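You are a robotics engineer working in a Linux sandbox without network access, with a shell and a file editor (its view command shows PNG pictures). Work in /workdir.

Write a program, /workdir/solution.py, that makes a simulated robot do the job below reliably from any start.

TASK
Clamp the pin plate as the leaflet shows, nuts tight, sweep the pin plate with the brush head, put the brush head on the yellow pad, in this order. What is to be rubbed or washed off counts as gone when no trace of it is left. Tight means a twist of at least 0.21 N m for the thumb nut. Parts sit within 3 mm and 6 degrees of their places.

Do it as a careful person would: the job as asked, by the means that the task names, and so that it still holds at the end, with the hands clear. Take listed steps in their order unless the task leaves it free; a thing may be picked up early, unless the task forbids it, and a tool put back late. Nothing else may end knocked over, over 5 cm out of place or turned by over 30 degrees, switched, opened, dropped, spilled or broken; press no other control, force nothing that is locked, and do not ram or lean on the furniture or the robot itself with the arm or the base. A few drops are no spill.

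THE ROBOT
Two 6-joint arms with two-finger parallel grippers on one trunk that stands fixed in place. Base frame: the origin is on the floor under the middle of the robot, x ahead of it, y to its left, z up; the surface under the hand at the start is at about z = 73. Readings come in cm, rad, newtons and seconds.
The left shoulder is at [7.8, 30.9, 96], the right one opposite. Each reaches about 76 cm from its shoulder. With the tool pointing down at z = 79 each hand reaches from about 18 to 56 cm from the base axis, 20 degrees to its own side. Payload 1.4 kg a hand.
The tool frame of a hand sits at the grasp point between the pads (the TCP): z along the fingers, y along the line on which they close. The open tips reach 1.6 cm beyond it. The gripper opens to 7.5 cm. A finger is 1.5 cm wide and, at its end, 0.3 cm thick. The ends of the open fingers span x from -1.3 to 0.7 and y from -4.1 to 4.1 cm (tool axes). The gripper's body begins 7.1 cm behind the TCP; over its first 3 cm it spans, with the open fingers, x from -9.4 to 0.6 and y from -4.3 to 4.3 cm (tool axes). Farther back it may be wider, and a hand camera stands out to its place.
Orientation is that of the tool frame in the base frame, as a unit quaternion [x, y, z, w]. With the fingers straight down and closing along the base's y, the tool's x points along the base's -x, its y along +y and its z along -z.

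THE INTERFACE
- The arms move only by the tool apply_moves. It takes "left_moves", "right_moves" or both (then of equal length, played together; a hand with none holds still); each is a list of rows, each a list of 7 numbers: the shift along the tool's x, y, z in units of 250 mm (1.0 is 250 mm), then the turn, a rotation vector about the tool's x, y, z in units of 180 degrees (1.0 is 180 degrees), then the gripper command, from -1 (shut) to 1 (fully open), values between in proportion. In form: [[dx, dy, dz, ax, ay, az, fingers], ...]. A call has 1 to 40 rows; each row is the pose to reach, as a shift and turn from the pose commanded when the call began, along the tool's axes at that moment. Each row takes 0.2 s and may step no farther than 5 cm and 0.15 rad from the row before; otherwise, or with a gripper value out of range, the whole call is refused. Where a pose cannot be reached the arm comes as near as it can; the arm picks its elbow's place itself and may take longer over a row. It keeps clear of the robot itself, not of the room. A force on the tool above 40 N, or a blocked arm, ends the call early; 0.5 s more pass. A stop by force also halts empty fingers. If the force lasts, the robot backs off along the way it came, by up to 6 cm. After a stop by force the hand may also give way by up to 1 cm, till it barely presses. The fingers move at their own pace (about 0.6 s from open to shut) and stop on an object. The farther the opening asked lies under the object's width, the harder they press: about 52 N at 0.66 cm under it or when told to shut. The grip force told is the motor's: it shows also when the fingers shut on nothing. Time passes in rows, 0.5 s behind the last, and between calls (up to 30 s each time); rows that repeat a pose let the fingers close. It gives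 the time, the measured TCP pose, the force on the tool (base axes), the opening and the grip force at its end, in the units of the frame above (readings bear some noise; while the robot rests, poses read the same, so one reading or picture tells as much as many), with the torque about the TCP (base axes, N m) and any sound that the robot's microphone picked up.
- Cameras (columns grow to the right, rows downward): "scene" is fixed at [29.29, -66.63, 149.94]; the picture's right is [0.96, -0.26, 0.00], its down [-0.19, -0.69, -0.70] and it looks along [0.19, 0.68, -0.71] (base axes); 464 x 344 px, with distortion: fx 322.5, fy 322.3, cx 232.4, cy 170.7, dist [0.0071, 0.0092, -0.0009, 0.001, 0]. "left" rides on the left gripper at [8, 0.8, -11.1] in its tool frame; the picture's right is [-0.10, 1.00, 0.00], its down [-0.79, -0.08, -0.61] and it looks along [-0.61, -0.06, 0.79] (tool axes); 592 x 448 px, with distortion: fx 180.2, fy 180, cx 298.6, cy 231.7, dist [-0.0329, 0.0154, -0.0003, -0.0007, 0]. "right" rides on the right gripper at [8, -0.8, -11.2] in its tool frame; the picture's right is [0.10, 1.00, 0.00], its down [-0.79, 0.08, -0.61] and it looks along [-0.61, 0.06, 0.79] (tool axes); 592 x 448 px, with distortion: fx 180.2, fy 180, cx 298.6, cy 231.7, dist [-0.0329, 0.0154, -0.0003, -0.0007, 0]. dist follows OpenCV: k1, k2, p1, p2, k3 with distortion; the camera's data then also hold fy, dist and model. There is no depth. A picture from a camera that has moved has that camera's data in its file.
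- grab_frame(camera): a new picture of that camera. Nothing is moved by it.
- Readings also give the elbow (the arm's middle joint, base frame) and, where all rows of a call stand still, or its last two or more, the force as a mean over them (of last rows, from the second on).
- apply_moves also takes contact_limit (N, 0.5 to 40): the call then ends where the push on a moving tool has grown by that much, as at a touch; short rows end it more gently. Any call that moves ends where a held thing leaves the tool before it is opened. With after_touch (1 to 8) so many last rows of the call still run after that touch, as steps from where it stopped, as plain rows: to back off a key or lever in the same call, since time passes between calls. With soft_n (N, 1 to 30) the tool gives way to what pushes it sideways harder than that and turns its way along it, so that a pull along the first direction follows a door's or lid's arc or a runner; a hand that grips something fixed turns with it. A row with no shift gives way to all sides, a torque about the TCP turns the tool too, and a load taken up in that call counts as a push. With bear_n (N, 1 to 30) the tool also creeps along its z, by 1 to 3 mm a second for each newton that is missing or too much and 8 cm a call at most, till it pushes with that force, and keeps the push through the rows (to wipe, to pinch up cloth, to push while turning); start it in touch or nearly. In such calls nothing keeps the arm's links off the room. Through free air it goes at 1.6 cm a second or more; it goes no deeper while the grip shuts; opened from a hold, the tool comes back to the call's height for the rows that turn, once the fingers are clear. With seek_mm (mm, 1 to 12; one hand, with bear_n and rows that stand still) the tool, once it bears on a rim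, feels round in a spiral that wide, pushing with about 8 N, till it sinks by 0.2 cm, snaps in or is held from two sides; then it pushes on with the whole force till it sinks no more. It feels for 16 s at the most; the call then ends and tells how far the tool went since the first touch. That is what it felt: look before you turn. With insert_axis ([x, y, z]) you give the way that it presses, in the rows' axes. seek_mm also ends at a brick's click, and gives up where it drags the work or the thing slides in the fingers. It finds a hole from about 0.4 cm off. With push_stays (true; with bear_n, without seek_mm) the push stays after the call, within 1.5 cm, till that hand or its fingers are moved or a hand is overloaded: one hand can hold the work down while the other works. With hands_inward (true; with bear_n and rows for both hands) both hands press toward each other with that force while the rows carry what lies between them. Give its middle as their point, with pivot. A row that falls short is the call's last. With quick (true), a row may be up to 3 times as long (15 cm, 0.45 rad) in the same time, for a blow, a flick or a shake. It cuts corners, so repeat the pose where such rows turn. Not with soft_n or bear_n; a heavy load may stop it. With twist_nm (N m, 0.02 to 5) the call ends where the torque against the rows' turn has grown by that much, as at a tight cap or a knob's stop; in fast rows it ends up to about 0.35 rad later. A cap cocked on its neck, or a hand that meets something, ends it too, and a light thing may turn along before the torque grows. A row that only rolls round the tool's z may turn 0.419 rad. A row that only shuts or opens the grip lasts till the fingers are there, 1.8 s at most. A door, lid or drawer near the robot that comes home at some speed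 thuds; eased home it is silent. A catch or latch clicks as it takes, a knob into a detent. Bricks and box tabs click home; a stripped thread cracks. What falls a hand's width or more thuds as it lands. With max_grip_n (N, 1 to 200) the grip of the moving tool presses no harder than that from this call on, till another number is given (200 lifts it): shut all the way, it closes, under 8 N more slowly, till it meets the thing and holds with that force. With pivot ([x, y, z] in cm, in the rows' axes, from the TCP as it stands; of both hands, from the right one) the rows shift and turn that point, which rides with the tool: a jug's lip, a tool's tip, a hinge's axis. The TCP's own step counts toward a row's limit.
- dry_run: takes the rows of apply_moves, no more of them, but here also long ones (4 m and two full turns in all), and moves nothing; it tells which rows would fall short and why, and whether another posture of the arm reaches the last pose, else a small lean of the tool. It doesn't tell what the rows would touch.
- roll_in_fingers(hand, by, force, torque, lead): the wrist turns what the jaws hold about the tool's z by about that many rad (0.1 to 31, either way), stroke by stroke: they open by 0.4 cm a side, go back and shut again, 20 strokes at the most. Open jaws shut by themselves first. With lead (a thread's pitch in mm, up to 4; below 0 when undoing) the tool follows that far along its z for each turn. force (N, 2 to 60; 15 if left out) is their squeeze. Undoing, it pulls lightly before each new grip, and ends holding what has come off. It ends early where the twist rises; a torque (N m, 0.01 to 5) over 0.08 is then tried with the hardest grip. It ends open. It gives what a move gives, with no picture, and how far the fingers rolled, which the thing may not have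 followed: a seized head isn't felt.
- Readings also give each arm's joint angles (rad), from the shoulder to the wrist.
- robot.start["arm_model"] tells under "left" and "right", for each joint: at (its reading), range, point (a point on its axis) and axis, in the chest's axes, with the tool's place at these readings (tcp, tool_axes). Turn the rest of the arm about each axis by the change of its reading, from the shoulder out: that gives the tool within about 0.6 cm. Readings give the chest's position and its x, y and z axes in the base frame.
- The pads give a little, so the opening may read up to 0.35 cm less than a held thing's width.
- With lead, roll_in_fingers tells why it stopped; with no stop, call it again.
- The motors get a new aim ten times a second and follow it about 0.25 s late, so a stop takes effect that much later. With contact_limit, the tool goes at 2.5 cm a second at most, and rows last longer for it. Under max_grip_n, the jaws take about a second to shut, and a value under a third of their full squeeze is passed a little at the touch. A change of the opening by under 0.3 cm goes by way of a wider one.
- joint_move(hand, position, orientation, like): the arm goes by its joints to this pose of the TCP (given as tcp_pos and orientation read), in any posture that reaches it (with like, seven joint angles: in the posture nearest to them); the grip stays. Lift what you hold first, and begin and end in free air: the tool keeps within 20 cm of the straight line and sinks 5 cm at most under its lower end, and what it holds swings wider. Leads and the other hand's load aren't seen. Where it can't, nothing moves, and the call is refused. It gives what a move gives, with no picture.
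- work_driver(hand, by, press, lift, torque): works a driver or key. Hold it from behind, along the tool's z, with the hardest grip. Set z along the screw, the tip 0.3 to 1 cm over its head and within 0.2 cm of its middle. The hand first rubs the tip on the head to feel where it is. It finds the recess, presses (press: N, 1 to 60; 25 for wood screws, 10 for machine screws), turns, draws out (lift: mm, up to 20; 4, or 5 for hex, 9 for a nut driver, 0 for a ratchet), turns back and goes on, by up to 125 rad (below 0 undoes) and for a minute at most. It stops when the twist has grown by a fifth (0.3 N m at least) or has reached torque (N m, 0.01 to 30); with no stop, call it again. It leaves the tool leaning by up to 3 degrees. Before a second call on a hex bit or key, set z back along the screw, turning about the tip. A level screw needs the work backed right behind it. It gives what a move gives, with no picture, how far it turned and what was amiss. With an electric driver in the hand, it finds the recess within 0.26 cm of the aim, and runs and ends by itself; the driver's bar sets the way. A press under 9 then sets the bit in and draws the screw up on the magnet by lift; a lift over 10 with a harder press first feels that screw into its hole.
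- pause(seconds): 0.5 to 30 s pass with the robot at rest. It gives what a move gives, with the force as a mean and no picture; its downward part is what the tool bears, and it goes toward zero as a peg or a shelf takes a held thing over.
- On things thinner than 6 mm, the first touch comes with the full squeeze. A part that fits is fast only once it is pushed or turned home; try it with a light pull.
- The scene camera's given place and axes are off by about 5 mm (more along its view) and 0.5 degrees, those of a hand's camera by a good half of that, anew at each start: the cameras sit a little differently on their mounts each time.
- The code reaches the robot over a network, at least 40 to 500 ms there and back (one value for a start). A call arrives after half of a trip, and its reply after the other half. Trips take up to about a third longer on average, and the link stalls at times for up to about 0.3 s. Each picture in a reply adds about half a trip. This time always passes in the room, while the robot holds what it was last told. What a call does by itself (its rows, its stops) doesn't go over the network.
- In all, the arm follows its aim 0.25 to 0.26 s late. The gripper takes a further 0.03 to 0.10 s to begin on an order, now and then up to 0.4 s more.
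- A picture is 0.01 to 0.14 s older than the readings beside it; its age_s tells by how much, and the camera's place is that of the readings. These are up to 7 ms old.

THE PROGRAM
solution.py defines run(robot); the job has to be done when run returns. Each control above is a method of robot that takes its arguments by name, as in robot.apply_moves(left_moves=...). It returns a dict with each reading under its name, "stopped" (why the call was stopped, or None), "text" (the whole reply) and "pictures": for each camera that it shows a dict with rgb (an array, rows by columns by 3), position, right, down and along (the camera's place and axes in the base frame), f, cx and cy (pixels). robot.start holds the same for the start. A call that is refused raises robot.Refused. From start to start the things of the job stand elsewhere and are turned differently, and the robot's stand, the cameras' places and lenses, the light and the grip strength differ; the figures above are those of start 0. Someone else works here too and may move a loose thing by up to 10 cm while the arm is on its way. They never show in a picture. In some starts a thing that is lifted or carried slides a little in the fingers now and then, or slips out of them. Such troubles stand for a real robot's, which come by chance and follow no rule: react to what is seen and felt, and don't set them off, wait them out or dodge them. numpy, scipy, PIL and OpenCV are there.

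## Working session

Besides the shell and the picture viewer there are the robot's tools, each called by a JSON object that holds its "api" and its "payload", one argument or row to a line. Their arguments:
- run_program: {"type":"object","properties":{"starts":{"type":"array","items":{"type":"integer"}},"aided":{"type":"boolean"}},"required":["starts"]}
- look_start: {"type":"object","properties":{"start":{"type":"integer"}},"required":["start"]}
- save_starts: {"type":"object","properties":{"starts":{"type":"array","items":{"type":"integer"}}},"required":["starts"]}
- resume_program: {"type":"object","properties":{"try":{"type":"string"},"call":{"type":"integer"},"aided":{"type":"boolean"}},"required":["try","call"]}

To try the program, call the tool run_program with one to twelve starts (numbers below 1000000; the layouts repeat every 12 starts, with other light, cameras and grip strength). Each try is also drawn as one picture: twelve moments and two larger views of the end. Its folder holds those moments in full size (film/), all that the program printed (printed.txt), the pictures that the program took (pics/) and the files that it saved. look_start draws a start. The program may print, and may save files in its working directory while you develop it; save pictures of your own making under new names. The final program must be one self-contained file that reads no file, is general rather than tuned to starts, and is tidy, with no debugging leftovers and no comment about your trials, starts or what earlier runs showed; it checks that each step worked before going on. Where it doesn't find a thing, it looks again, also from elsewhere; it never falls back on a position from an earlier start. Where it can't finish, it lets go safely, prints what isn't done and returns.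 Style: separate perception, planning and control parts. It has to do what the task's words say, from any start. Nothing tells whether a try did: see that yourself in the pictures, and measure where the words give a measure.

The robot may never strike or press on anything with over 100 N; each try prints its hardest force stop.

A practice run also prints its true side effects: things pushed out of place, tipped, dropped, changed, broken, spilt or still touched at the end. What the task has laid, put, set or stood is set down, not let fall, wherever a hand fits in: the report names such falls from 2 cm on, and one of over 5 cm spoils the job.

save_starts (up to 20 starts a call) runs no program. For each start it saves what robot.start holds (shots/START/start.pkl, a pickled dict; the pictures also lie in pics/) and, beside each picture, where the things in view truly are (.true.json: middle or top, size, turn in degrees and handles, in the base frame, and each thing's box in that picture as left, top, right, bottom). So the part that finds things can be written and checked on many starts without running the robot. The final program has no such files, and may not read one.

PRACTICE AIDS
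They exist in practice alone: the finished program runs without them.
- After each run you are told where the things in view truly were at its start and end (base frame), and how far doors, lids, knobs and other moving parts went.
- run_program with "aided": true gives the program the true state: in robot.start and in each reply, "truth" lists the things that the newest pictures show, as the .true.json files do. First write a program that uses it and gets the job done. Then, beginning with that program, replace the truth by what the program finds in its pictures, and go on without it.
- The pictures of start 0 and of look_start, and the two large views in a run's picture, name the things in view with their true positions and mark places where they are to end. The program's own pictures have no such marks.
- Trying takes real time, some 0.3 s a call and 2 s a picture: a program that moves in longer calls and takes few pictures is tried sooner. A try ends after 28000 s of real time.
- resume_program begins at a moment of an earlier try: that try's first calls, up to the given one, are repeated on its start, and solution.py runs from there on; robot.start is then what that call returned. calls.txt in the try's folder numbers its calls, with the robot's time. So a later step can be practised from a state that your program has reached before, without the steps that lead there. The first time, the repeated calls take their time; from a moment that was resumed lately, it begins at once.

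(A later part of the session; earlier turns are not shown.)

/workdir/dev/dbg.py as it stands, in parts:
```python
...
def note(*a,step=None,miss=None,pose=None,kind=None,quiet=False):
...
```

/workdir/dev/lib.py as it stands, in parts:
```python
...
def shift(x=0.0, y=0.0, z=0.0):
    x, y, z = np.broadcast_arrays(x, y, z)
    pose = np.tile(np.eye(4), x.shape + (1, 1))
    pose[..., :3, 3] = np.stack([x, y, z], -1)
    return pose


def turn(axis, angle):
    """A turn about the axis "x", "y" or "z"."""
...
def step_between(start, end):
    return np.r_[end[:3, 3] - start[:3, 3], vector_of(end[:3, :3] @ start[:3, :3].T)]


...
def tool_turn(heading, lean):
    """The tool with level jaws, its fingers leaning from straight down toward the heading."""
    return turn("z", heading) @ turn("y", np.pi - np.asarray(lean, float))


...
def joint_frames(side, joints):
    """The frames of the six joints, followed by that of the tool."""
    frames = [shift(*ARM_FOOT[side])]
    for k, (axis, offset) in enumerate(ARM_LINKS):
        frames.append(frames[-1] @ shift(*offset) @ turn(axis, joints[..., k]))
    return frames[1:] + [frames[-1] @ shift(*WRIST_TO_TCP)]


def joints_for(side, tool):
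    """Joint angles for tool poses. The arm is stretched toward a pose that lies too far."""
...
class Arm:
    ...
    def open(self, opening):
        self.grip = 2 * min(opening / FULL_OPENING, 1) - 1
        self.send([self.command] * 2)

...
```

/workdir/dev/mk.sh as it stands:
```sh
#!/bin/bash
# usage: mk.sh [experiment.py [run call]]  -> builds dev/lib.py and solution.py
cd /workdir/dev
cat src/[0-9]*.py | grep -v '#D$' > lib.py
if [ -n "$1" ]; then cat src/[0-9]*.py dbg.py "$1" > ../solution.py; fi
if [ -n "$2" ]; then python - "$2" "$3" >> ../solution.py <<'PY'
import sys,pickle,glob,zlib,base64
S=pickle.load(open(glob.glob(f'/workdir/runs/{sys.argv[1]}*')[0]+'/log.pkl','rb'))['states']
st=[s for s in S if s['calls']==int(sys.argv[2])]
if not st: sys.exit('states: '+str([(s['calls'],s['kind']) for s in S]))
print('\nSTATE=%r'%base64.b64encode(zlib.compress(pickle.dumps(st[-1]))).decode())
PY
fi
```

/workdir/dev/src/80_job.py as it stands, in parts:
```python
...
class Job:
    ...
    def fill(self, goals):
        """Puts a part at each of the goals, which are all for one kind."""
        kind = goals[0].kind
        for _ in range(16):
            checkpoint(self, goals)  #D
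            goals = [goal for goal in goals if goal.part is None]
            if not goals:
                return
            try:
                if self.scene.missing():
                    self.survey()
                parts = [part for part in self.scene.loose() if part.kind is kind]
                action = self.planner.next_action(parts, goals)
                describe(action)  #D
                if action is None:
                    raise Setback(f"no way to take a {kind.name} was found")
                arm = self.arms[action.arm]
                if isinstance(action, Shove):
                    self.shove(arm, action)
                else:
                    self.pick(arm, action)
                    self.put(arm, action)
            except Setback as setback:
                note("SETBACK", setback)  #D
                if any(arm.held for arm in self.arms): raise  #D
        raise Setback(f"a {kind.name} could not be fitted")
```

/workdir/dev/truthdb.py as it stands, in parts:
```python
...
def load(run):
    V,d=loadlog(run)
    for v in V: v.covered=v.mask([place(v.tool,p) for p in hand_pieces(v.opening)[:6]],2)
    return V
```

```bash
cd /workdir/dev; cat src/55_grips.py src/60_plan.py
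```

```text
# --------------------------------------------------------------------------------------
# Planning: ways to hold a part, and what it costs to use them at a place.
# --------------------------------------------------------------------------------------

PINCH = np.array([0.0, 0.0, 0.95])
PAD_EDGES = ConvexHull([(-0.59, 1.57), (0.59, 1.57), (0.33, -0.6), (-2.3, -0.6)]).equations
JAW_PLAY = 1.1
LEAST_SLACK = 0.05


def surface_points(piece, spacing):
    """Points all over a piece that is given by eight corners."""
    cube = piece.reshape(2, 2, 2, 3)
    counts = [int(np.ceil(length(np.diff(cube, axis=axis)).max() / spacing)) + 1 for axis in range(3)]
    weights = [np.linspace((1, 0), (0, 1), count) for count in counts]
    outer = np.ones(counts, bool)
    outer[1:-1, 1:-1, 1:-1] = False
    return np.einsum("ia,jb,kc,abcd->ijkd", *weights, cube)[outer]


@functools.cache
def hand_points(opening):
    """Points on the fingertips, on the rest of the fingers, and on the hand's body."""
    fingers = finger_pieces(opening)
    return [np.vstack([surface_points(piece, spacing) for piece in pieces])
            for pieces, spacing in ((fingers[::2], 0.4), (fingers[1::2], 0.8), (HAND_BODY, 1.6))]


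def handles_of(kind):
    """Where a part can be held: frames whose y the jaws shut along, width, and the face's half sizes."""
    piece = kind.pieces[kind.handle]
    middle, half = shift(*piece.mean(0)), np.ptp(piece, axis=0) / 2
    if kind.round:
        return [(middle[None], kind.width, (0.0, half[2]))]
    sides = turn("z", [0, np.pi])
    if kind is not BRUSH:
        return [(sides, kind.width, half[::2])]
    shoulders = np.concatenate([shift(x, 0, -2.125) @ turn("x", np.pi / 2) @ sides for x in (-2.3, 2.3)])
    return [(middle @ turn("z", np.arange(12) * np.pi / 6), kind.width, (0.0, half[2])), (shoulders, 4.75, (0.8, 1.42))]


def pad_contact(tool, face):
    """How many points of a part's face lie well within the pads."""
    within = -(place(inverse(tool), face)[:, ::2] @ PAD_EDGES[:, :2].T + PAD_EDGES[:, 2]).max(1)
    return np.clip(within / 0.25, 0, 1).sum()


def keeps_off(kind, tool, width):
    """Whether the hand touches a part nowhere but with its pads."""
    points = place(tool, np.vstack(hand_points(width + 0.3))[::3])
    points = points[(np.abs(points) < kind.half).all(1)]
    return not (len(points) and kind.contains(points).any())


def grips_on(kind, frames, width, half):
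    """Tool poses in a part's frame that hold it by a handle, with their costs and the width."""
    offsets = {PLATE: (-0.6, 0, 0.6), STRAP: np.linspace(-2.4, 2.4, 5), BRUSH: (0,)}.get(kind, (-0.45, -0.33, -0.18, 0, 0.18, 0.33, 0.45))
    heights = np.linspace(-1, 1, 11 if kind.round else 7) * (half[1] + 0.3)
    offset, height, pitch = corners(offsets, heights, np.radians(np.arange(-180, 180, 5))).T
    tools = shift(offset, 0, height) @ tool_turn(0, pitch) @ shift(*-PINCH)
    face = corners(np.linspace(-half[0], half[0], int(half[0] / 0.08) + 1), [0], np.arange(0.025 - half[1], half[1], 0.05))
    contact = np.array([pad_contact(tool, face) for tool in tools])
    contact = np.minimum(contact / min(contact.max(), 300 if half[0] else 36 if kind is BRUSH else 26), 1)
    costs = 4 * (1 - contact) + np.abs(offset) * (0.25 if kind is STRAP else 1.0) + 0.3 * np.abs(height) * (kind is BRUSH)
    tools = (frames[:, None] @ tools[contact > 0.3]).reshape(-1, 4, 4)
    usable = [kind.round or keeps_off(kind, tool, width) for tool in tools]
    return tools[usable], np.tile(costs[contact > 0.3], len(frames))[usable], np.full(sum(usable), width)


@functools.cache
def grips_for(kind):
    return [np.concatenate(column) for column in zip(*[grips_on(kind, *handle) for handle in handles_of(kind)])]


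def symmetries(kind):
    """The turns that leave a part as it was."""
    turns = turn("z", np.arange(24) * np.pi / 12 if kind.round else [0] if kind is STRAP else [0, np.pi])
    return np.concatenate([turns, turn("x", np.pi) @ turns]) if kind.reversible else turns


def reach_costs(model, tools, rise):
    """What it costs an arm to take up tool poses and to move straight up from them."""
    costs = np.zeros(len(tools))
    for height in (0.0, rise):
        joints = model.joints_at(shift(z=height) @ tools, rounds=0)
        slack = slack_of(joints)
        costs += np.where(slack > LEAST_SLACK, 1.2 * np.maximum(1 - slack / 0.3, 0) ** 2 + 0.08 * joints[:, 5] ** 2, np.inf)
    return costs


def crowding_costs(tools, obstacles, width, opening):
    """What it costs to have the hand, shut to a width or open, at tool poses among obstacles."""
    tips, shanks, body = hand_points(opening)
    tips = np.vstack([tips, hand_points(width)[0]])
    tests = [(body, 1.0, 0.3, np.inf), (tips, 0.125, 0.02, np.inf), (shanks, 0.375, 0.15, np.inf), (tips, 0.125, 0.1, 1.0),
             (tips, 0.25, 0.2, 1.5), (tips, 0.5, 0.2, 1.0), (tips, 0.875, 0.3, 0.5),
             (shanks, 0.875, 0.6, 1.0), (body, 1.5, 1.0, 1.0)]
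    costs = np.zeros(len(tools))
    for points, margin, headroom, price in tests:
        live = np.flatnonzero(np.isfinite(costs))
        costs[live[obstacles.widened(margin).gap(tools[live], points) < headroom]] += price
    return costs


class Site:
    """A place where a part rests, with the cost of holding it there for each arm and grip.

    depth is how far the part slides straight down into the place. The costs leave out what
    stands around until check has been called for a grip.
    """

    def __init__(self, kind, pose, depth, obstacles, models, price=0.0):
        self.kind, self.pose, self.depth, self.obstacles = kind, pose, depth, obstacles
        self.poses = pose @ symmetries(kind)
        self.grips, grip_costs, self.widths = grips_for(kind)
        self.checked = np.zeros(len(self.grips), bool)

        downward = -self.grips[:, :3, 2] @ self.poses[:, 2, :3].T
        grip, posed = np.nonzero(downward > 0.45)
        clear = FLOOR.gap(self.poses[posed] @ self.grips[grip], np.vstack(hand_pieces(kind.width + JAW_PLAY))) > 0.02
        self.grip, self.posed = grip[clear], posed[clear]
        tools = self.poses[self.posed] @ self.grips[self.grip]
        self.options = (price + grip_costs[self.grip] / 2 + 3 * (1 + tools[:, 2, 2])
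                        + [reach_costs(model, tools, depth + 1.5) for model in models])
        self.sum_up()

    def sum_up(self):
        live = np.isfinite(self.options).any(0)
        self.options, self.grip, self.posed = self.options[:, live], self.grip[live], self.posed[live]
        self.costs = np.full((len(self.options), len(self.grips)), np.inf, np.float32)
        for costs, options in zip(self.costs, self.options):
            np.minimum.at(costs, self.grip, options)

    def check(self, grips):
        fresh = np.isin(self.grip, grips) & ~self.checked[self.grip]
        self.checked[grips] = True
        if fresh.any():
            itself = NOTHING.covered_with(self.kind.solid(self.pose)).widened(0.25)
            for width in np.unique(self.widths):
                rows = np.flatnonzero(fresh & (self.widths[self.grip] == width))
                tools = self.poses[self.posed[rows]] @ self.grips[self.grip[rows]]
                touching = itself.gap(tools, np.vstack(hand_points(width + JAW_PLAY))) < 0.1
                self.options[:, rows] += np.where(touching, np.inf, crowding_costs(tools, self.obstacles, width, width + JAW_PLAY))
            self.sum_up()

    def best_pose(self, arm, grip):
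        """Which of the part's equal poses suits a grip best."""
        return self.poses[self.posed[np.where(self.grip == grip, self.options[arm], np.inf).argmin()]]


# --------------------------------------------------------------------------------------
# Planning: from where a part lies to where it belongs, and ways through the air.
# --------------------------------------------------------------------------------------

REGRASP_COST = 9.0
HEADROOM = 2.0


@dataclass(eq=False)
class Goal:
    """Where a part belongs. It slides down by depth into the place, the last drop of it on its own."""
    kind: Kind
    pose: np.ndarray
    depth: float
    drop: float = 0.0
    part: Part = None


def on_stud(kind, stud, level, drop=0.0):
    pose = shift(*stud, BASE_TOP + level + kind.half[2]) @ turn("z", np.sign(stud[1]) * np.pi / 2)
    if kind is STRAP:
        pose = pose @ shift(-STRAP_STUD_HOLE[0])
    return Goal(kind, pose, STUD_TOP - BASE_TOP - level, drop)


def leaflet_steps():
    """The goals of each step of the leaflet."""
    def pegs(kind, holes):
        return [Goal(kind, seated(kind, hole), STEM) for hole in holes]

    return [pegs(BUTTON, BUTTON_HOLES), pegs(PIN, PIN_HOLES), pegs(STOP, STOP_HOLES), pegs(POST, HEEL_HOLES),
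            [on_stud(SLEEVE, stud, 0.0) for stud in STUDS],
            [Goal(PLATE, shift(z=PLATE_TOP - PLATE.half[2]) @ turn("z", np.pi / 2), 1.2)],
            [on_stud(STRAP, stud, 2.95) for stud in STUDS],
            [on_stud(WASHER, stud, 4.15, drop=0.5) for stud in STUDS],
            [on_stud(NUT, stud, 4.65) for stud in STUDS]]


@dataclass
class Move:
    """One pick and place. goal is None where the part is only put down to be taken anew."""
    cost: float
    part: Part
    arm: int
    grip: np.ndarray
    width: float
    start: np.ndarray
    end: np.ndarray
    target: Site
    goal: Goal = None


@dataclass
class Shove:
    """Tool poses along which the shut fingers turn a part where it lies, and where it will end."""
    cost: float
    part: Part
    arm: int
    tools: np.ndarray
    end: np.ndarray


def cheapest_chain(source, stops, targets):
    """The cheapest sites from a source to a target, by way of two stops at most, with their cost."""
    def links(these, those):
        costs = np.array([site.costs.ravel() for site in those])
        usable = [np.isfinite(site.costs.ravel()) for site in these]
        return np.array([(site.costs.ravel()[use] + costs[:, use]).min(1, initial=np.inf) for site, use in zip(these, usable)])

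    direct = links([source], targets)[0]
    best = (direct.min(), [source, targets[direct.argmin()]])
    if stops:
        there, onward = links([source], stops)[0] + REGRASP_COST, links(stops, targets)
        ends, onward = onward.argmin(1), onward.min(1)
        k = (there + onward).argmin()
        best = min(best, (there[k] + onward[k], [source, stops[k], targets[ends[k]]]), key=first)
        if best[0] > there.min() + REGRASP_COST + onward.min():
            near, far = np.flatnonzero(np.isfinite(there)), np.flatnonzero(np.isfinite(onward))
            totals = there[near, None] + links([stops[j] for j in far], [stops[i] for i in near]).T + onward[far]
            i, j = np.unravel_index(totals.argmin(), totals.shape)
            chain = [source, stops[near[i]], stops[far[j]], targets[ends[far[j]]]]
            best = min(best, (totals[i, j] + REGRASP_COST, chain), key=first)
    return best


def first_move(part, source, stops, targets):
    """The first move of the cheapest chain whose grips are all clear of what stands around."""
    while targets:
        cost, chain = cheapest_chain(source, stops, targets)
        if not np.isfinite(cost):
            break
        settled = True
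        for start, end in zip(chain, chain[1:]):
            order = np.argsort((start.costs + end.costs).min(0))
            if not (start.checked & end.checked)[order[0]]:
                settled = False
                start.check(order[:120])
                end.check(order[:120])
        if settled:
            target = chain[1]
            arm, grip = np.unravel_index((source.costs + target.costs).argmin(), source.costs.shape)
            return Move(cost, part, arm, source.grips[grip], source.widths[grip],
                        source.best_pose(arm, grip), target.best_pose(arm, grip), target)
    return None


def lying_at(pose, kind):
    """The pose brought down onto the floor."""
    return shift(z=-FLOOR.gap(pose, kind.rim)) @ pose


def free_spots(obstacles, radius, level, count):
    """Places at a level with room around them, spread out from the table's front edge on."""
    spots = corners(np.arange(-15.0, 11, 1.5), np.arange(-39.0, 40, 1.5), [0])
    around = spots[:, None] + np.vstack([ring(r, 0, 40) for r in np.arange(0.1, radius + 0.4, 0.4)])
    spots = spots[np.abs(obstacles.at(around) - level).max(1) < 0.05]
    chosen = []
    while len(spots) and len(chosen) < count:
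        chosen.append(spots[0])
        spots = spots[length(spots - spots[0]) > 8.5]
    return chosen


def stopping_sites(kind, obstacles, models):
    """Places where a part can be put down in order to take it in another way."""
    holes = POST_RACK_HOLES if kind is POST else RACK_HOLES if kind in SOCKETS else []
    sites = [Site(kind, seated(kind, hole), STEM, obstacles, models, price=1.0)
             for hole in holes if obstacles.widened(1.5).at(hole) < RACK_TOP + 0.05]
    spots = free_spots(obstacles, kind.radius + 0.7, MAT_TOP, 10)
    if kind in (BUTTON, PIN):
        spots += free_spots(obstacles, kind.radius + 0.5, BASE_TOP, 3)
    rests = [] if kind in SOCKETS else [np.eye(4)]
    rests += [] if kind in (PLATE, STRAP, WASHER) else [resting_turns(kind)[1]]
    for spot, rest in itertools.product(spots, rests):
        upright = rest[2, 2] > 0.5
        for heading in np.arange(1 if upright and kind.round else 12) * np.pi / 6:
            pose = lying_at(shift(*spot) @ turn("z", heading) @ rest, kind)
            sites.append(Site(kind, pose, 0.0, obstacles, models, price=0.0 if upright else 1.0))
    return sites


def resting_depth(kind, pose):
    """How far a part has to be drawn up to come free of a hole or a stud."""
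    if length(pose[:2, 3] - STUDS).min() < 1:
        return max(STUD_TOP - pose[2, 3] + kind.half[2], 0.0)
    return float(np.clip(-FLOOR.gap(pose, kind.rim), 0, STEM))


class Planner:
    """Finds the next thing to do toward getting a part to a goal."""

    def __init__(self, scene, models):
        self.scene, self.models = scene, models

    def next_action(self, parts, goals):
        def cheapest(plan):
            return min(filter(None, map(plan, parts)), key=lambda action: action.cost, default=None)

        move = cheapest(lambda part: self.move(part, goals, regrasp=False))
        if move and move.cost < REGRASP_COST + 3:
            return move
        return cheapest(lambda part: self.move(part, goals)) or cheapest(self.clearing) or cheapest(self.shove)

    def source(self, part, obstacles):
        return Site(part.kind, part.pose, resting_depth(part.kind, part.pose), obstacles, self.models)

    def move(self, part, goals, regrasp=True):
        kind, obstacles = part.kind, self.scene.relief(part)
        targets = {Site(kind, shift(z=goal.drop) @ goal.pose, goal.depth - goal.drop, obstacles, self.models): goal
                   for goal in goals}
        stops = stopping_sites(kind, obstacles, self.models) if regrasp else []
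        move = first_move(part, self.source(part, obstacles), stops, list(targets))
        if move:
            move.goal = targets.get(move.target)
        return move

    def holding_cost(self, part, obstacles):
        source = self.source(part, obstacles)
        move = first_move(part, source, [], [source])
        return move.cost / 2 if move else np.inf

    def clearing(self, part):
        """A move that takes away a loose part which keeps the hand from this one."""
        if np.isfinite(self.holding_cost(part, self.scene.relief(part))):
            return None
        for other in sorted(self.scene.loose(), key=lambda other: length(other.pose[:3, 3] - part.pose[:3, 3]))[1:6]:
            if np.isfinite(self.holding_cost(part, self.scene.relief(part, other))):
                obstacles = self.scene.relief(other)
                sites = [site for site in stopping_sites(other.kind, obstacles, self.models)
                         if length(site.pose[:3, 3] - part.pose[:3, 3]) > 20]
                move = first_move(other, self.source(other, obstacles), [], sites)
                if move:
                    return move
        return None

    def shove(self, part):
        """A push near one end of a part that turns it to where the hand can take it."""
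        kind, obstacles = part.kind, self.scene.relief(part)
        axis = 2 if kind.round else 0
        along = unit(part.pose[:3, axis] * (1, 1, 0))
        if abs(part.pose[2, axis]) > 0.5 or np.isfinite(self.holding_cost(part, obstacles)):
            return None
        shoves = []
        for end, side, angle in itertools.product((-1, 1), (-1, 1), np.radians((40, 60, 80))):
            push = side * np.cross(UP, along)
            pivot = shift(*(part.pose[:3, 3] - 0.45 * end * kind.half[axis] * along))
            swings = pivot @ turn("z", end * side * np.linspace(0, angle, 12)) @ inverse(pivot)
            swept = place(swings @ part.pose, kind.rim)
            if (obstacles.at(swept) > np.maximum(swept[..., 2] + 0.3, obstacles.at(swept[0]).max() + 0.1)).any():
                continue
            final = swings[-1] @ part.pose
            if kind.reversible and not kind.round:
                final = lying_at(shift(*final[:3, 3]) @ turn("z", np.arctan2(final[1, 0], final[0, 0])), kind)
            holding = self.holding_cost(Part(kind, final), obstacles)
            touch = part.pose[:3, 3] + end * (kind.half[axis] - 0.9) * along - (kind.half[1] + 0.4) * push
            tips = np.vstack([touch - np.outer([1.0, 0.5], push), place(swings, touch)])
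            tips[:, 2] = obstacles.widened(0.75).at(tips) + 0.3
            for arm, model in enumerate(self.models if np.isfinite(holding) else []):
                outward = tips[0] - model.shoulder()
                for lean in np.radians((0, 15, 25, 35, 45)):
                    turned_tool = tool_turn(np.arctan2(outward[1], outward[0]), lean)
                    tip = min(place(turned_tool, finger_pieces(0.0)[0]), key=lambda point: point[2])
                    tools = shift(*(tips - tip).T) @ turned_tool
                    cost = (reach_costs(model, tools, 2.0) + crowding_costs(tools, obstacles, 0.0, 0.0)).max()
                    if np.isfinite(cost) and self.scene.relief().gap(tools[0], np.vstack(hand_points(0.0))) > 0.1:
                        shoves.append(Shove(cost + holding + angle + lean, part, arm, tools, final))
        return min(shoves, key=lambda shove: shove.cost, default=None)


def route(model, start, end, points, obstacles):
    """Joint angles along a way that leaves and enters two tool poses upright and keeps above the obstacles."""
    def nearest_joints(tools):
        return np.clip(model.joints_at(tools, rounds=1), JOINT_LOW + LEAST_SLACK / 2, JOINT_HIGH - LEAST_SLACK / 2)

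    def column(pose, height):
        return nearest_joints(shift(z=np.linspace(0, height, int(height / 0.5) + 2)) @ pose)

    ends = nearest_joints(np.array([start, end]))
    count = int(np.abs(ends[1] - ends[0]).max() / 0.02) + 3
    direct = model.frames(np.linspace(*ends, count))[6]
    inward = unit((model.shoulder() - direct[:, :3, 3]) * (1, 1, 0)) * np.sin(np.linspace(0, np.pi, count))[:, None]
    apart = np.maximum(np.abs(np.arange(count) - np.arange(count)[:, None]) - 5, 0)
    ways = []
    for pull in (0, 4, 8, 14, 20):
        lift = np.zeros(count)
        for _ in range(5):
            joints = nearest_joints(shift(*(pull * inward + lift[:, None] * UP).T) @ direct)
            lack = HEADROOM - obstacles.widened(1.5).gap(model.frames(joints)[6], points)
            if lack.max() < 0.3:
                break
            lift = np.clip((lift + np.maximum(lack, 0) - 0.3 * apart).max(1), 0, 20)
        ways.append((lift.max() + 0.6 * pull + 10 * max(lack.max() - 0.3, 0), lack.max(), lift, joints))
        if ways[-1][0] < 0.6 * pull + 6:
            break
    _, lack, lift, joints = min(ways, key=first)
    if lack > HEADROOM - 0.5:
        return None
    return [column(direct[0], lift[0]), joints, column(direct[-1], lift[-1])[::-1]]
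```

```bash
cd /workdir/dev; python - <<'E'
import pickle,numpy as np
np.set_printoptions(precision=1,suppress=True,linewidth=200)
D=pickle.load(open('../runs/015_start9/fr.pkl','rb'))
s=np.array([1,-1,1,1,1,1])
for h,tag,c,r,f in D:
    print(h[0],f'{tag:6s}',f'{c[0]*1000:5.0f}',(r*s*1000),' lag',((r-c)*s*1000), np.array(f))
E
```

```text
l pre       -0 [-1.  -0.2  4.  -2.2 -4.9 -9.3]  lag [-1.  -0.2  4.  -2.2 -4.9 -9.3] [ 3.3 -2.2  0.8]
l stair      2 [ 0.4  3.  10.6 -3.2 -6.2 -9.8]  lag [ -1.6   1.    8.6  -5.2  -8.2 -11.8] [ 3.5 -1.5  1. ]
l stair      4 [ 2.4  8.2 16.8 -4.2 -5.8 -7.8]  lag [ -1.6   4.2  12.8  -8.2  -9.8 -11.8] [ 1.6 -1.2  0.3]
l stair      6 [ 7.4  9.9 17.7 -3.6  6.1  1.7]  lag [ 1.4  3.9 11.7 -9.6  0.1 -4.3] [ 2.  -0.6  0.2]
l stair      8 [ 8.8 10.3 19.3  1.5  5.9  3.2]  lag [ 0.8  2.3 11.3 -6.5 -2.1 -4.8] [ 2.7 -1.6 -0.8]
l stair     10 [10.  11.6 16.8  3.4  5.9  6.3]  lag [ 0.   1.6  6.8 -6.6 -4.1 -3.7] [ 1.8 -0.8  0.3]
l stair     12 [12.6 14.7 23.9  3.7  5.4  9. ]  lag [ 0.6  2.7 11.9 -8.3 -6.6 -3. ] [ 2.7 -1.2  0.3]
l stair     14 [14.2 19.4 30.8  3.6  6.2 10.5]  lag [  0.2   5.4  16.8 -10.4  -7.8  -3.5] [ 2.  -1.3  1.4]
l stair     16 [17.9 18.5 23.6 10.  15.1 13.2]  lag [ 1.9  2.5  7.6 -6.  -0.9 -2.8] [-1.3  1.2 -0.8]
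l stair     18 [19.5 17.6 19.7 13.  15.5 14.8]  lag [ 1.5 -0.4  1.7 -5.  -2.5 -3.2] [-0.3 -0.4  0.2]
l stair     20 [20.8 19.7 29.  16.  16.  16.2]  lag [ 0.8 -0.3  9.  -4.  -4.  -3.8] [ 2.2 -1.1  0.4]
l stair     18 [19.1 20.2 28.4 13.3 15.  16.5]  lag [ 1.1  2.2 10.4 -4.7 -3.  -1.5] [-2.4  1.3 -0.2]
l stair     16 [18.1 20.  26.9 12.7 14.3 15.5]  lag [ 2.1  4.  10.9 -3.3 -1.7 -0.5] [-0.4  0.3  0.3]
l stair     14 [16.1 19.5 23.   9.5 14.8 15.8]  lag [ 2.1  5.5  9.  -4.5  0.8  1.8] [-2.4  1.8 -0.8]
l stair     12 [15.  14.7 16.9  8.9 14.1 14.8]  lag [ 3.   2.7  4.9 -3.1  2.1  2.8] [-2.5  1.5 -0.4]
l stair     10 [12.4  8.4  7.3 12.2 13.8 14.2]  lag [ 2.4 -1.6 -2.7  2.2  3.8  4.2] [ 1.7 -1.1  0.1]
l stair      8 [11.5  8.4  8.9 10.6 13.6 13.3]  lag [3.5 0.4 0.9 2.6 5.6 5.3] [-1.5  0.1 -0.7]
l stair      6 [ 6.8  7.8 14.2  3.9  5.9  5.5]  lag [ 0.8  1.8  8.2 -2.1 -0.1 -0.5] [-0.2  0.  -0.1]
l stair      4 [6.1 5.6 6.3 4.9 8.9 6.5]  lag [2.1 1.6 2.3 0.9 4.9 2.5] [-1.5  1.2  0.6]
l stair      2 [3.6 3.8 2.8 6.6 8.4 4.1]  lag [1.6 1.8 0.8 4.6 6.4 2.1] [-1.3  0.6 -0.2]
l stair     -0 [ 2.  -1.8 -3.8  3.3  9.   2.3]  lag [ 2.  -1.8 -3.8  3.3  9.   2.3] [-3.   1.  -0.1]
l stair     -2 [-2.1 -1.9 -4.4  3.7 -0.1 -0.8]  lag [-0.1  0.1 -2.4  5.7  1.9  1.2] [ 1.3 -1.4 -0.1]
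l stair     -4 [-2.9 -3.7 -6.9  2.5 -0.7 -1.4]  lag [ 1.1  0.3 -2.9  6.5  3.3  2.6] [-2.9  0.8 -0.7]
l stair     -6 [ -2.4 -14.6 -23.5   3.6   0.4  -0.6]  lag [  3.6  -8.6 -17.5   9.6   6.4   5.4] [-2.5  0.8 -0.9]
l stair     -8 [ -5.2 -12.6  -9.3  -7.6  -4.1  -2.9]  lag [ 2.8 -4.6 -1.3  0.4  3.9  5.1] [ 0.  -0.2 -0.3]
l stair    -10 [ -5.7 -13.1 -10.2  -7.2  -4.   -1.4]  lag [ 4.3 -3.1 -0.2  2.8  6.   8.6] [-0.2  0.8  0.1]
l stair    -12 [ -9.2 -13.4 -14.8  -8.3  -8.6  -8.3]  lag [ 2.8 -1.4 -2.8  3.7  3.4  3.7] [-2.   0.5 -1.1]
l stair    -14 [-12.2 -17.7 -21.6  -5.8  -9.1  -9.3]  lag [ 1.8 -3.7 -7.6  8.2  4.9  4.7] [-1.7  1.3 -0.1]
l stair    -16 [-11.9 -18.4 -25.   -9.2  -8.6  -9. ]  lag [ 4.1 -2.4 -9.   6.8  7.4  7. ] [-2.1  2.4 -0.4]
l stair    -18 [-15.  -23.8 -31.9  -9.7  -9.8 -11.9]  lag [  3.   -5.8 -13.9   8.3   8.2   6.1] [-3.2  1.1 -1. ]
l stair    -20 [-17.9 -18.6  -7.6 -25.9 -14.3 -18.3]  lag [ 2.1  1.4 12.4 -5.9  5.7  1.7] [ 0.3 -0.9 -0.2]
l v1        -0 [-1.9 -3.6 -5.2  0.6 -9.4 -5.4]  lag [-1.9 -3.6 -5.2  0.6 -9.4 -5.4] [ 0.2 -0.6  0.1]
l v1         0 [ 1.4 -1.6 -6.3  9.   5.9  6. ]  lag [ 1.4 -1.6 -6.3  9.   5.9  6. ] [-2.1  1.5  0. ]
l v1        -0 [-1.7 -1.6 -1.1  0.  -6.7 -3.5]  lag [-1.7 -1.6 -1.1  0.  -6.7 -3.5] [ 1.  -0.6  0.6]
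l v1        -0 [ 3.4  1.6  3.2 -0.3  9.3  3.7]  lag [ 3.4  1.6  3.2 -0.3  9.3  3.7] [-2.1  0.8 -0.1]
l v3         0 [-0.2 -4.8 -4.2  0.  -6.9 -6.3]  lag [-0.2 -4.8 -4.2  0.  -6.9 -6.3] [0.  0.  0.3]
l v3         0 [  1.2  -3.5 -10.2  12.6   6.6   8.1]  lag [  1.2  -3.5 -10.2  12.6   6.6   8.1] [-1.8  1.5 -0.9]
l v3        -0 [-0.6 -2.9 -1.8  1.4 -6.  -2.5]  lag [-0.6 -2.9 -1.8  1.4 -6.  -2.5] [-1.1  0.5 -1.1]
l v3        -0 [-0.  -0.7 -7.9  9.7  3.   3.4]  lag [-0.  -0.7 -7.9  9.7  3.   3.4] [0.1 0.3 0.5]
l v10       -0 [-4.1 -2.4  1.2 -4.6 -9.9 -7.5]  lag [-4.1 -2.4  1.2 -4.6 -9.9 -7.5] [ 2.2 -1.5  0.5]
l v10        0 [  0.2  -9.5 -14.6  14.1   2.7   5.2]  lag [  0.2  -9.5 -14.6  14.1   2.7   5.2] [ 2.  -1.8  0.2]
l v10       -0 [-2.  -2.6 -0.8 -1.3 -6.8 -3.8]  lag [-2.  -2.6 -0.8 -1.3 -6.8 -3.8] [ 3.2 -1.8  0.3]
l v10        0 [ 4.3  2.8 -1.5  5.6  9.8  6.5]  lag [ 4.3  2.8 -1.5  5.6  9.8  6.5] [-1.2  1.1  0.2]
l v30        0 [ 2.3 -4.4 -4.7  0.4 -4.4 -4.2]  lag [ 2.3 -4.4 -4.7  0.4 -4.4 -4.2] [-0.4 -0.2  0. ]
l v30        0 [1.6 3.7 2.8 2.5 6.8 0.2]  lag [1.6 3.7 2.8 2.5 6.8 0.2] [-1.5  1.3 -0.5]
l v30       -0 [ 1.1 -6.  -5.5  1.1 -2.5 -7.6]  lag [ 1.1 -6.  -5.5  1.1 -2.5 -7.6] [ 2.1 -2.   0.2]
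l v30       -0 [1.7 1.9 0.8 5.1 6.  6.7]  lag [1.7 1.9 0.8 5.1 6.  6.7] [-0.9  1.5 -0.3]
r pre        0 [ 0.2  0.3  4.2 -3.6 -0.7 -3.5]  lag [ 0.2  0.3  4.2 -3.6 -0.7 -3.5] [ 2.2  0.3 -0.1]
r stair      2 [ 2.6  1.3  7.4 -3.2  0.7 -1.3]  lag [ 0.6 -0.7  5.4 -5.2 -1.3 -3.3] [ 4.  -0.2 -0.2]
r stair      4 [3.1 0.2 2.8 2.2 1.4 0.9]  lag [-0.9 -3.8 -1.2 -1.8 -2.6 -3.1] [-0.6 -0.3 -0.6]
r stair      6 [ 5.5  5.5 10.  -1.7  3.   2.9]  lag [-0.5 -0.5  4.  -7.7 -3.  -3.1] [ 1.2  0.9 -0.7]
r stair      8 [ 6.5  5.7 10.2  2.6  1.4  4.5]  lag [-1.5 -2.3  2.2 -5.4 -6.6 -3.5] [ 3.4  0.4 -1.4]
r stair     10 [ 6.9  8.5 16.1  3.3  2.6  8.7]  lag [-3.1 -1.5  6.1 -6.7 -7.4 -1.3] [-1.3 -0.1  0.4]
r stair     12 [ 8.9  9.3 14.7  5.5  3.8 10.4]  lag [-3.1 -2.7  2.7 -6.5 -8.2 -1.6] [ 0.7  0.  -0.4]
r stair     14 [11.7 12.8 19.9  3.8  7.3 12. ]  lag [ -2.3  -1.2   5.9 -10.2  -6.7  -2. ] [ 2.1  1.2 -0.9]
r stair     16 [13.2 13.9 14.2 19.8 14.  13.9]  lag [-2.8 -2.1 -1.8  3.8 -2.  -2.1] [2.9 0.2 0. ]
r stair     18 [16.6 16.7 19.5 17.4 15.4 14.9]  lag [-1.4 -1.3  1.5 -0.6 -2.6 -3.1] [ 1.3 -0.3  0. ]
r stair     20 [18.1 16.4 18.4 18.2 18.1 15.5]  lag [-1.9 -3.6 -1.6 -1.8 -1.9 -4.5] [ 0.2  1.  -1. ]
r stair     18 [17.  18.  22.3 21.6 15.2 15.3]  lag [-1.  -0.   4.3  3.6 -2.8 -2.7] [-0.3  0.3 -0.2]
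r stair     16 [16.3 17.8 15.5 19.9 15.3 14.4]  lag [ 0.3  1.8 -0.5  3.9 -0.7 -1.6] [-2.5 -1.1  0.1]
r stair     14 [13.6 14.5 11.  19.2 14.5 14. ]  lag [-0.4  0.5 -3.   5.2  0.5 -0. ] [-2.4  0.3  1.1]
r stair     12 [12.5 10.2  3.8 22.  14.5 15. ]  lag [ 0.5 -1.8 -8.2 10.   2.5  3. ] [-3.3 -1.  -0.8]
r stair     10 [11.6 11.1 10.6 12.3 14.2 14.2]  lag [1.6 1.1 0.6 2.3 4.2 4.2] [2.2 0.8 0. ]
r stair      8 [ 9.9 10.7 15.5  9.  15.6 14.1]  lag [1.9 2.7 7.5 1.  7.6 6.1] [ 0.4 -0.1  0.2]
r stair      6 [ 6.4 10.7 16.3  6.2 10.6  8. ]  lag [ 0.4  4.7 10.3  0.2  4.6  2. ] [0.  0.1 0.1]
r stair      4 [ 4.8  8.9  9.7 10.3 10.3  8.4]  lag [0.8 4.9 5.7 6.3 6.3 4.4] [-1.6 -0.1  0.5]
r stair      2 [2.7 6.1 2.8 8.8 9.4 6.6]  lag [0.7 4.1 0.8 6.8 7.4 4.6] [-2.9 -1.3 -0.6]
r stair      0 [ 0.7 -0.4 -5.8 10.9  8.3  5. ]  lag [ 0.7 -0.4 -5.8 10.9  8.3  5. ] [-2.8 -0.9 -0.9]
r stair     -2 [-1.7  0.3  2.  -0.7  4.5  1.5]  lag [0.3 2.3 4.  1.3 6.5 3.5] [0.7 0.6 0. ]
r stair     -4 [-3.5 -0.3  0.5 -2.4  1.6  0.4]  lag [0.5 3.7 4.5 1.6 5.6 4.4] [-3.9  0.  -0.2]
r stair     -6 [-4.  -1.5 -5.7 -1.2  1.5 -0.1]  lag [2.  4.5 0.3 4.8 7.5 5.9] [-2.3 -0.1  0.8]
r stair     -8 [ -5.8  -5.6 -10.9  -1.9  -0.   -3.4]  lag [ 2.2  2.4 -2.9  6.1  8.   4.6] [-2.4  0.1 -0.2]
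r stair    -10 [ -7.5  -8.4 -13.   -2.6  -1.   -4.8]  lag [ 2.5  1.6 -3.   7.4  9.   5.2] [-2.2  0.   0.4]
r stair    -12 [-10.7 -10.   -2.7 -17.   -5.4  -8.8]  lag [ 1.3  2.   9.3 -5.   6.6  3.2] [1.2 0.8 0.8]
r stair    -14 [-12.1 -11.4  -7.2 -15.8  -6.1 -10. ]  lag [ 1.9  2.6  6.8 -1.8  7.9  4. ] [-2.4  0.8 -0.9]
r stair    -16 [-14.2 -13.3 -11.9 -13.   -7.4 -11.7]  lag [1.8 2.7 4.1 3.  8.6 4.3] [-2.8 -0.1 -0.4]
r stair    -18 [-15.9 -14.9 -12.  -18.9  -8.3 -13.2]  lag [ 2.1  3.1  6.  -0.9  9.7  4.8] [-1.9 -0.3  0. ]
r stair    -20 [-17.2 -19.4 -23.6 -13.7  -9.  -14.3]  lag [ 2.8  0.6 -3.6  6.3 11.   5.7] [-3.4  0.7 -0.5]
r v1         0 [ -1.   -1.1   6.4 -12.8  -2.9  -3.9]  lag [ -1.   -1.1   6.4 -12.8  -2.9  -3.9] [2.3 0.3 0.2]
r v1         0 [ 1.5 -1.4 -7.8  7.2  5.1  6.6]  lag [ 1.5 -1.4 -7.8  7.2  5.1  6.6] [-2.5 -0.7 -0.1]
r v1         0 [-0.9  1.7 -0.8  0.9 -2.5 -2. ]  lag [-0.9  1.7 -0.8  0.9 -2.5 -2. ] [-1.6 -0.4 -0.9]
r v1         0 [ 1.7  1.6 -1.2  5.7  7.   6.1]  lag [ 1.7  1.6 -1.2  5.7  7.   6.1] [-0.6  0.   0.3]
r v3         0 [-0.5 -1.6  2.3 -1.  -3.6 -5.2]  lag [-0.5 -1.6  2.3 -1.  -3.6 -5.2] [ 1.2 -0.4 -0.5]
r v3         0 [1.3 1.6 0.1 6.7 4.8 6.7]  lag [1.3 1.6 0.1 6.7 4.8 6.7] [ 0.1  0.2 -0.4]
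r v3         0 [ -1.7   3.   18.1 -14.9  -4.9  -1.9]  lag [ -1.7   3.   18.1 -14.9  -4.9  -1.9] [ 0.  -0.6 -0.4]
r v3        -0 [ 1.   4.7  0.8 11.   2.   5.1]  lag [ 1.   4.7  0.8 11.   2.   5.1] [-2.3 -0.9 -0.1]
r v10        0 [ -1.7   0.3  11.7 -16.8  -5.3  -3.9]  lag [ -1.7   0.3  11.7 -16.8  -5.3  -3.9] [ 1.   1.1 -0.2]
r v10        0 [ 0.7  1.2 -3.  11.3  4.4  6.2]  lag [ 0.7  1.2 -3.  11.3  4.4  6.2] [-2.7 -0.4  0.5]
r v10        0 [-1.6 -0.7  6.2 -8.7 -7.9 -5.1]  lag [-1.6 -0.7  6.2 -8.7 -7.9 -5.1] [ 0.7 -0.2 -0.1]
r v10        0 [ 1.1  1.3 -2.7 12.9  2.6  7.2]  lag [ 1.1  1.3 -2.7 12.9  2.6  7.2] [-3.2 -0.1  0.5]
r v30        0 [ 0.3 -6.7 -4.3 -1.2  0.8 -5.8]  lag [ 0.3 -6.7 -4.3 -1.2  0.8 -5.8] [ 0.9  1.7 -0.3]
r v30        0 [ 0.6  7.  14.3 -2.5  3.1  2.1]  lag [ 0.6  7.  14.3 -2.5  3.1  2.1] [-3.2  0.1 -0.1]
r v30        0 [  1.4   2.4  11.8 -12.8  -1.7  -2. ]  lag [  1.4   2.4  11.8 -12.8  -1.7  -2. ] [3.4 0.  0.2]
r v30        0 [3.4 6.1 7.4 4.  6.  8.4]  lag [3.4 6.1 7.4 4.  6.  8.4] [-0.3  0.4 -0.6]
```

```bash
cd /workdir/dev; python - <<'E'
import re
s=open('src/80_job.py').read()
s=s.replace('''                note("SETBACK", setback)  #D
                if any(arm.held for arm in self.arms): raise  #D
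''','''                note("SETBACK", setback)  #D
                if any(arm.held for arm in self.arms):
                    raise setback
''')
open('src/80_job.py','w').write(s)
E
./mk.sh; cat fr.py fr2.py | head -60; python - <<'E'
import pickle,numpy as np
from lib import *
np.set_printoptions(precision=1,suppress=True,linewidth=200)
D=pickle.load(open('../runs/015_start9/fr.pkl','rb'))
B=shift(47.3,2,73)
def TP(x,y,z,heading=0,lean=0): return shift(x,y,z)@tool_turn(np.radians(heading),np.radians(lean))
q={'left':joints_for('left',B@TP(0,8,17,-25,10)),'right':joints_for('right',B@TP(14,-24,15,10,35))}
print(q)
for h,tag,c,r,f in D:
    if h=='left':
      Tc=joint_frames(h,q[h]+c)[6];Tr=joint_frames(h,q[h]+r)[6];T0=joint_frames(h,q[h])[6]
      R=turn('z',-q[h][0])[:3,:3]
      s=step_between(Tc,Tr);s0=step_between(T0,Tr);sc=step_between(T0,Tc)
      print(h[0],f'{tag:6s}',f'{c[0]*1000:5.0f}','cmd',R@sc[:3]*10,'pos',R@s0[:3]*10,'err',R@s[:3]*10,R@s[3:]*1000)
E
```

```text
from ba import *
from kin0 import Kin,J
np.set_printoptions(precision=2,suppress=True,linewidth=190)
st,log=pickle.load(open('../runs/006_start10/log.pkl','rb'))
for h in('right',):
    k=Kin(st,h);qp=k.q0
    for hh,p,R,r,pic in log:
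        if hh!=h: continue
        q=np.array(r[h+'_joint angles'])[J];qc=k.ik(p,R,q);tp,tR,ax,pt=k.fk(q)
        Jm=np.r_[np.cross(ax,tp-pt).T/100,ax.T];tau=Jm.T@np.r_[r[h+'_force'],r[h+'_moment']]
        print(q-qp,(q-qc)*1000,tau);qp=q
from ba import *
from kin0 import Kin,J
np.set_printoptions(precision=1,suppress=True,linewidth=190)
for run in('007_start4',):
    st,log=pickle.load(open(f'../runs/{run}/log.pkl','rb'));h='right'
    k=Kin(st,h)
    for tag,p,R,r in log[:58]:
        q=np.array(r[h+'_joint angles'])[J];qc=k.ik(p,R,q)
        mp=np.array(r[h+'_tcp_pos']);mR=Rot.from_quat(r[h+'_orientation']).as_matrix();qm=k.ik(mp,mR,q)
        if tag=='go':q0=q
        print(tag,(p-log[0][1])*10,(mp-log[0][1])*10,'qc',(qc-q0)*1000,'q',(q-q0)*1000,r[h+'_force'])
{'left': array([-0.5,  0.8,  1. ,  1.2, -0. , -0. ]), 'right': array([ 0.1,  0.8,  1.2,  0.5, -0. , -0. ])}
l pre       -0 cmd [ 0. -0. -0.] pos [-0.5 -0.1 -1.1] err [-0.5 -0.1 -1.1] [3.2 2.  9. ]
l stair      2 cmd [-0.9  0.7  0.4] pos [-1.6  0.8 -1.4] err [-0.8  0.1 -1.7] [ 6.1  2.4 11.4]
l stair      4 cmd [-1.7  1.3  0.8] pos [-2.6  1.7 -0.6] err [-0.9  0.4 -1.4] [ 7.7  0.4 11.7]
l stair      6 cmd [-2.6  2.   1.1] pos [-2.9  2.4 -0.1] err [-0.3  0.4 -1.2] [-0.8 -1.8  5.6]
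l stair      8 cmd [-3.5  2.7  1.5] pos [-4.5  3.2 -0.3] err [-1.   0.5 -1.8] [1.3 2.5 5.9]
l stair     10 cmd [-4.3  3.3  1.9] pos [-4.3  3.9  0.9] err [ 0.   0.5 -1. ] [ 3.5 -1.3  4.3]
l stair     12 cmd [-5.2  4.   2.3] pos [-5.9  5.2  0.5] err [-0.8  1.2 -1.8] [6.  1.  4.6]
l stair     14 cmd [-6.1  4.6  2.7] pos [-7.3  5.8  0.8] err [-1.3  1.2 -1.8] [7.2 1.  4.9]
l stair     16 cmd [-6.9  5.3  3.1] pos [-7.2  6.1  2.2] err [-0.3  0.9 -0.8] [ 0.4 -0.8  4.8]
l stair     18 cmd [-7.8  5.9  3.4] pos [-7.   6.9  2.8] err [ 0.8  1.  -0.6] [ 2.  -2.8  5. ]
l stair     20 cmd [-8.7  6.6  3.8] pos [-9.9  7.4  1.5] err [-1.3  0.8 -2.4] [3.3 5.4 5.2]
l stair     18 cmd [-7.8  5.9  3.4] pos [-9.1  6.8  1.8] err [-1.3  0.9 -1.6] [2.7 3.5 3.1]
l stair     16 cmd [-6.9  5.3  3.1] pos [-8.6  6.4  2.1] err [-1.6  1.2 -1. ] [1.5 3.5 2.8]
l stair     14 cmd [-6.1  4.6  2.7] pos [-6.9  5.5  2.8] err [-0.8  0.9  0.1] [-0.5 -1.   0.1]
l stair     12 cmd [-5.2  4.   2.3] pos [-5.5  5.1  2.2] err [-0.3  1.1 -0.1] [-1.6 -0.9 -0.1]
l stair     10 cmd [-4.3  3.3  1.9] pos [-4.3  4.   1.9] err [ 0.   0.7 -0. ] [-3.1  1.1 -2.4]
l stair      8 cmd [-3.5  2.7  1.5] pos [-4.3  3.5  1.5] err [-0.8  0.9 -0. ] [-4.7  3.  -2.7]
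l stair      6 cmd [-2.6  2.   1.1] pos [-4.   2.4 -0.1] err [-1.4  0.3 -1.3] [0.  4.4 1.3]
l stair      4 cmd [-1.7  1.3  0.8] pos [-2.4  1.6  0.9] err [-0.7  0.3  0.1] [-4.4  1.6 -1.1]
l stair      2 cmd [-0.9  0.7  0.4] pos [-2.1  0.5  1. ] err [-1.2 -0.2  0.6] [-5.9  3.6 -1.5]
l stair     -0 cmd [-0. -0.  0.] pos [ 0.  -0.5  0.2] err [ 0.  -0.5  0.2] [-8.5  1.3 -1.8]
l stair     -2 cmd [ 0.9 -0.7 -0.4] pos [ 0.1 -1.   0.3] err [-0.8 -0.3  0.6] [-1.6  3.2 -1.7]
l stair     -4 cmd [ 1.7 -1.4 -0.8] pos [ 0.9 -1.2  0.1] err [-0.9  0.1  0.9] [-2.7  3.3 -2. ]
l stair     -6 cmd [ 2.6 -2.  -1.1] pos [ 4.  -1.2 -0.5] err [1.4 0.8 0.6] [-5.3  0.7 -2.8]
l stair     -8 cmd [ 3.4 -2.7 -1.5] pos [ 3.4 -1.9 -3.2] err [-0.1  0.9 -1.7] [-2.9  3.7 -2.9]
l stair    -10 cmd [ 4.3 -3.4 -1.9] pos [ 3.5 -2.  -3.2] err [-0.8  1.4 -1.3] [-4.3  5.8 -5.2]
l stair    -12 cmd [ 5.1 -4.1 -2.3] pos [ 4.8 -3.2 -2.2] err [-0.3  0.9  0.1] [-2.6  2.4 -1.5]
l stair    -14 cmd [ 6.  -4.8 -2.6] pos [ 5.6 -4.6 -2.4] err [-0.4  0.2  0.2] [-3.9  4.5 -3.7]
l stair    -16 cmd [ 6.8 -5.5 -3. ] pos [ 7.2 -4.5 -1.8] err [0.4 1.  1.2] [-6.   0.3 -4.2]
l stair    -18 cmd [ 7.7 -6.2 -3.4] pos [ 8.7 -5.9 -2.5] err [1.  0.3 0.9] [-6.9  0.4 -4.5]
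l stair    -20 cmd [ 8.5 -6.9 -3.8] pos [ 7.  -6.8 -6.3] err [-1.5  0.1 -2.5] [-5.1  5.2 -0.7]
l v1        -0 cmd [-0. -0. -0.] pos [ 0.9  0.4 -0.3] err [ 0.9  0.4 -0.3] [ 8.3 -1.   5. ]
l v1         0 cmd [-0.  0. -0.] pos [-0.7 -0.1  0.9] err [-0.7 -0.1  0.9] [-4.8  4.2 -5.5]
l v1        -0 cmd [ 0. -0. -0.] pos [ 0.2  0.2 -0.4] err [ 0.2  0.2 -0.4] [6.  0.5 2.9]
l v1        -0 cmd [-0. -0. -0.] pos [-0.6  0.2 -0.1] err [-0.6  0.2 -0.1] [-8.6  1.3 -1.8]
l v3         0 cmd [-0.  0. -0.] pos [ 0.7  0.8 -1.1] err [ 0.7  0.8 -1.1] [5.7 0.6 7.2]
l v3         0 cmd [ 0.  0. -0.] pos [-0.8 -0.2  1. ] err [-0.8 -0.2  1. ] [-5.1  6.  -8. ]
l v3        -0 cmd [ 0. -0. -0.] pos [-0.1  0.6 -0.8] err [-0.1  0.6 -0.8] [5.5 2.4 2.9]
l v3        -0 cmd [-0. -0. -0.] pos [-0.5 -0.4  1.7] err [-0.5 -0.4  1.7] [-2.4  2.5 -3.9]
l v10       -0 cmd [-0. -0. -0.] pos [ 0.7 -0.6 -1.4] err [ 0.7 -0.6 -1.4] [ 8.4 -1.   5. ]
l v10        0 cmd [-0.  0. -0.] pos [-0.5 -0.1 -0.5] err [-0.5 -0.1 -0.5] [-1.8  9.  -5.4]
l v10       -0 cmd [-0. -0. -0.] pos [ 0.4  0.  -0.9] err [ 0.4  0.  -0.9] [6.  0.5 2.9]
l v10        0 cmd [-0.  0. -0.] pos [-0.8  0.6  1.6] err [-0.8  0.6  1.6] [-8.5  1.3 -3.8]
l v30        0 cmd [ 0.  0. -0.] pos [ 0.8  1.6 -0.8] err [ 0.8  1.6 -0.8] [3.6 0.2 7.1]
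l v30        0 cmd [-0.  0. -0.] pos [-1.1 -0.4  0.9] err [-1.1 -0.4  0.9] [-6.6  1.7  0.2]
l v30       -0 cmd [ 0. -0. -0.] pos [ 0.7  0.6 -1.3] err [ 0.7  0.6 -1.3] [1.1 1.6 8.9]
l v30       -0 cmd [ 0. -0. -0.] pos [-1.3  0.1  0.6] err [-1.3  0.1  0.6] [-4.8  4.  -6. ]
```

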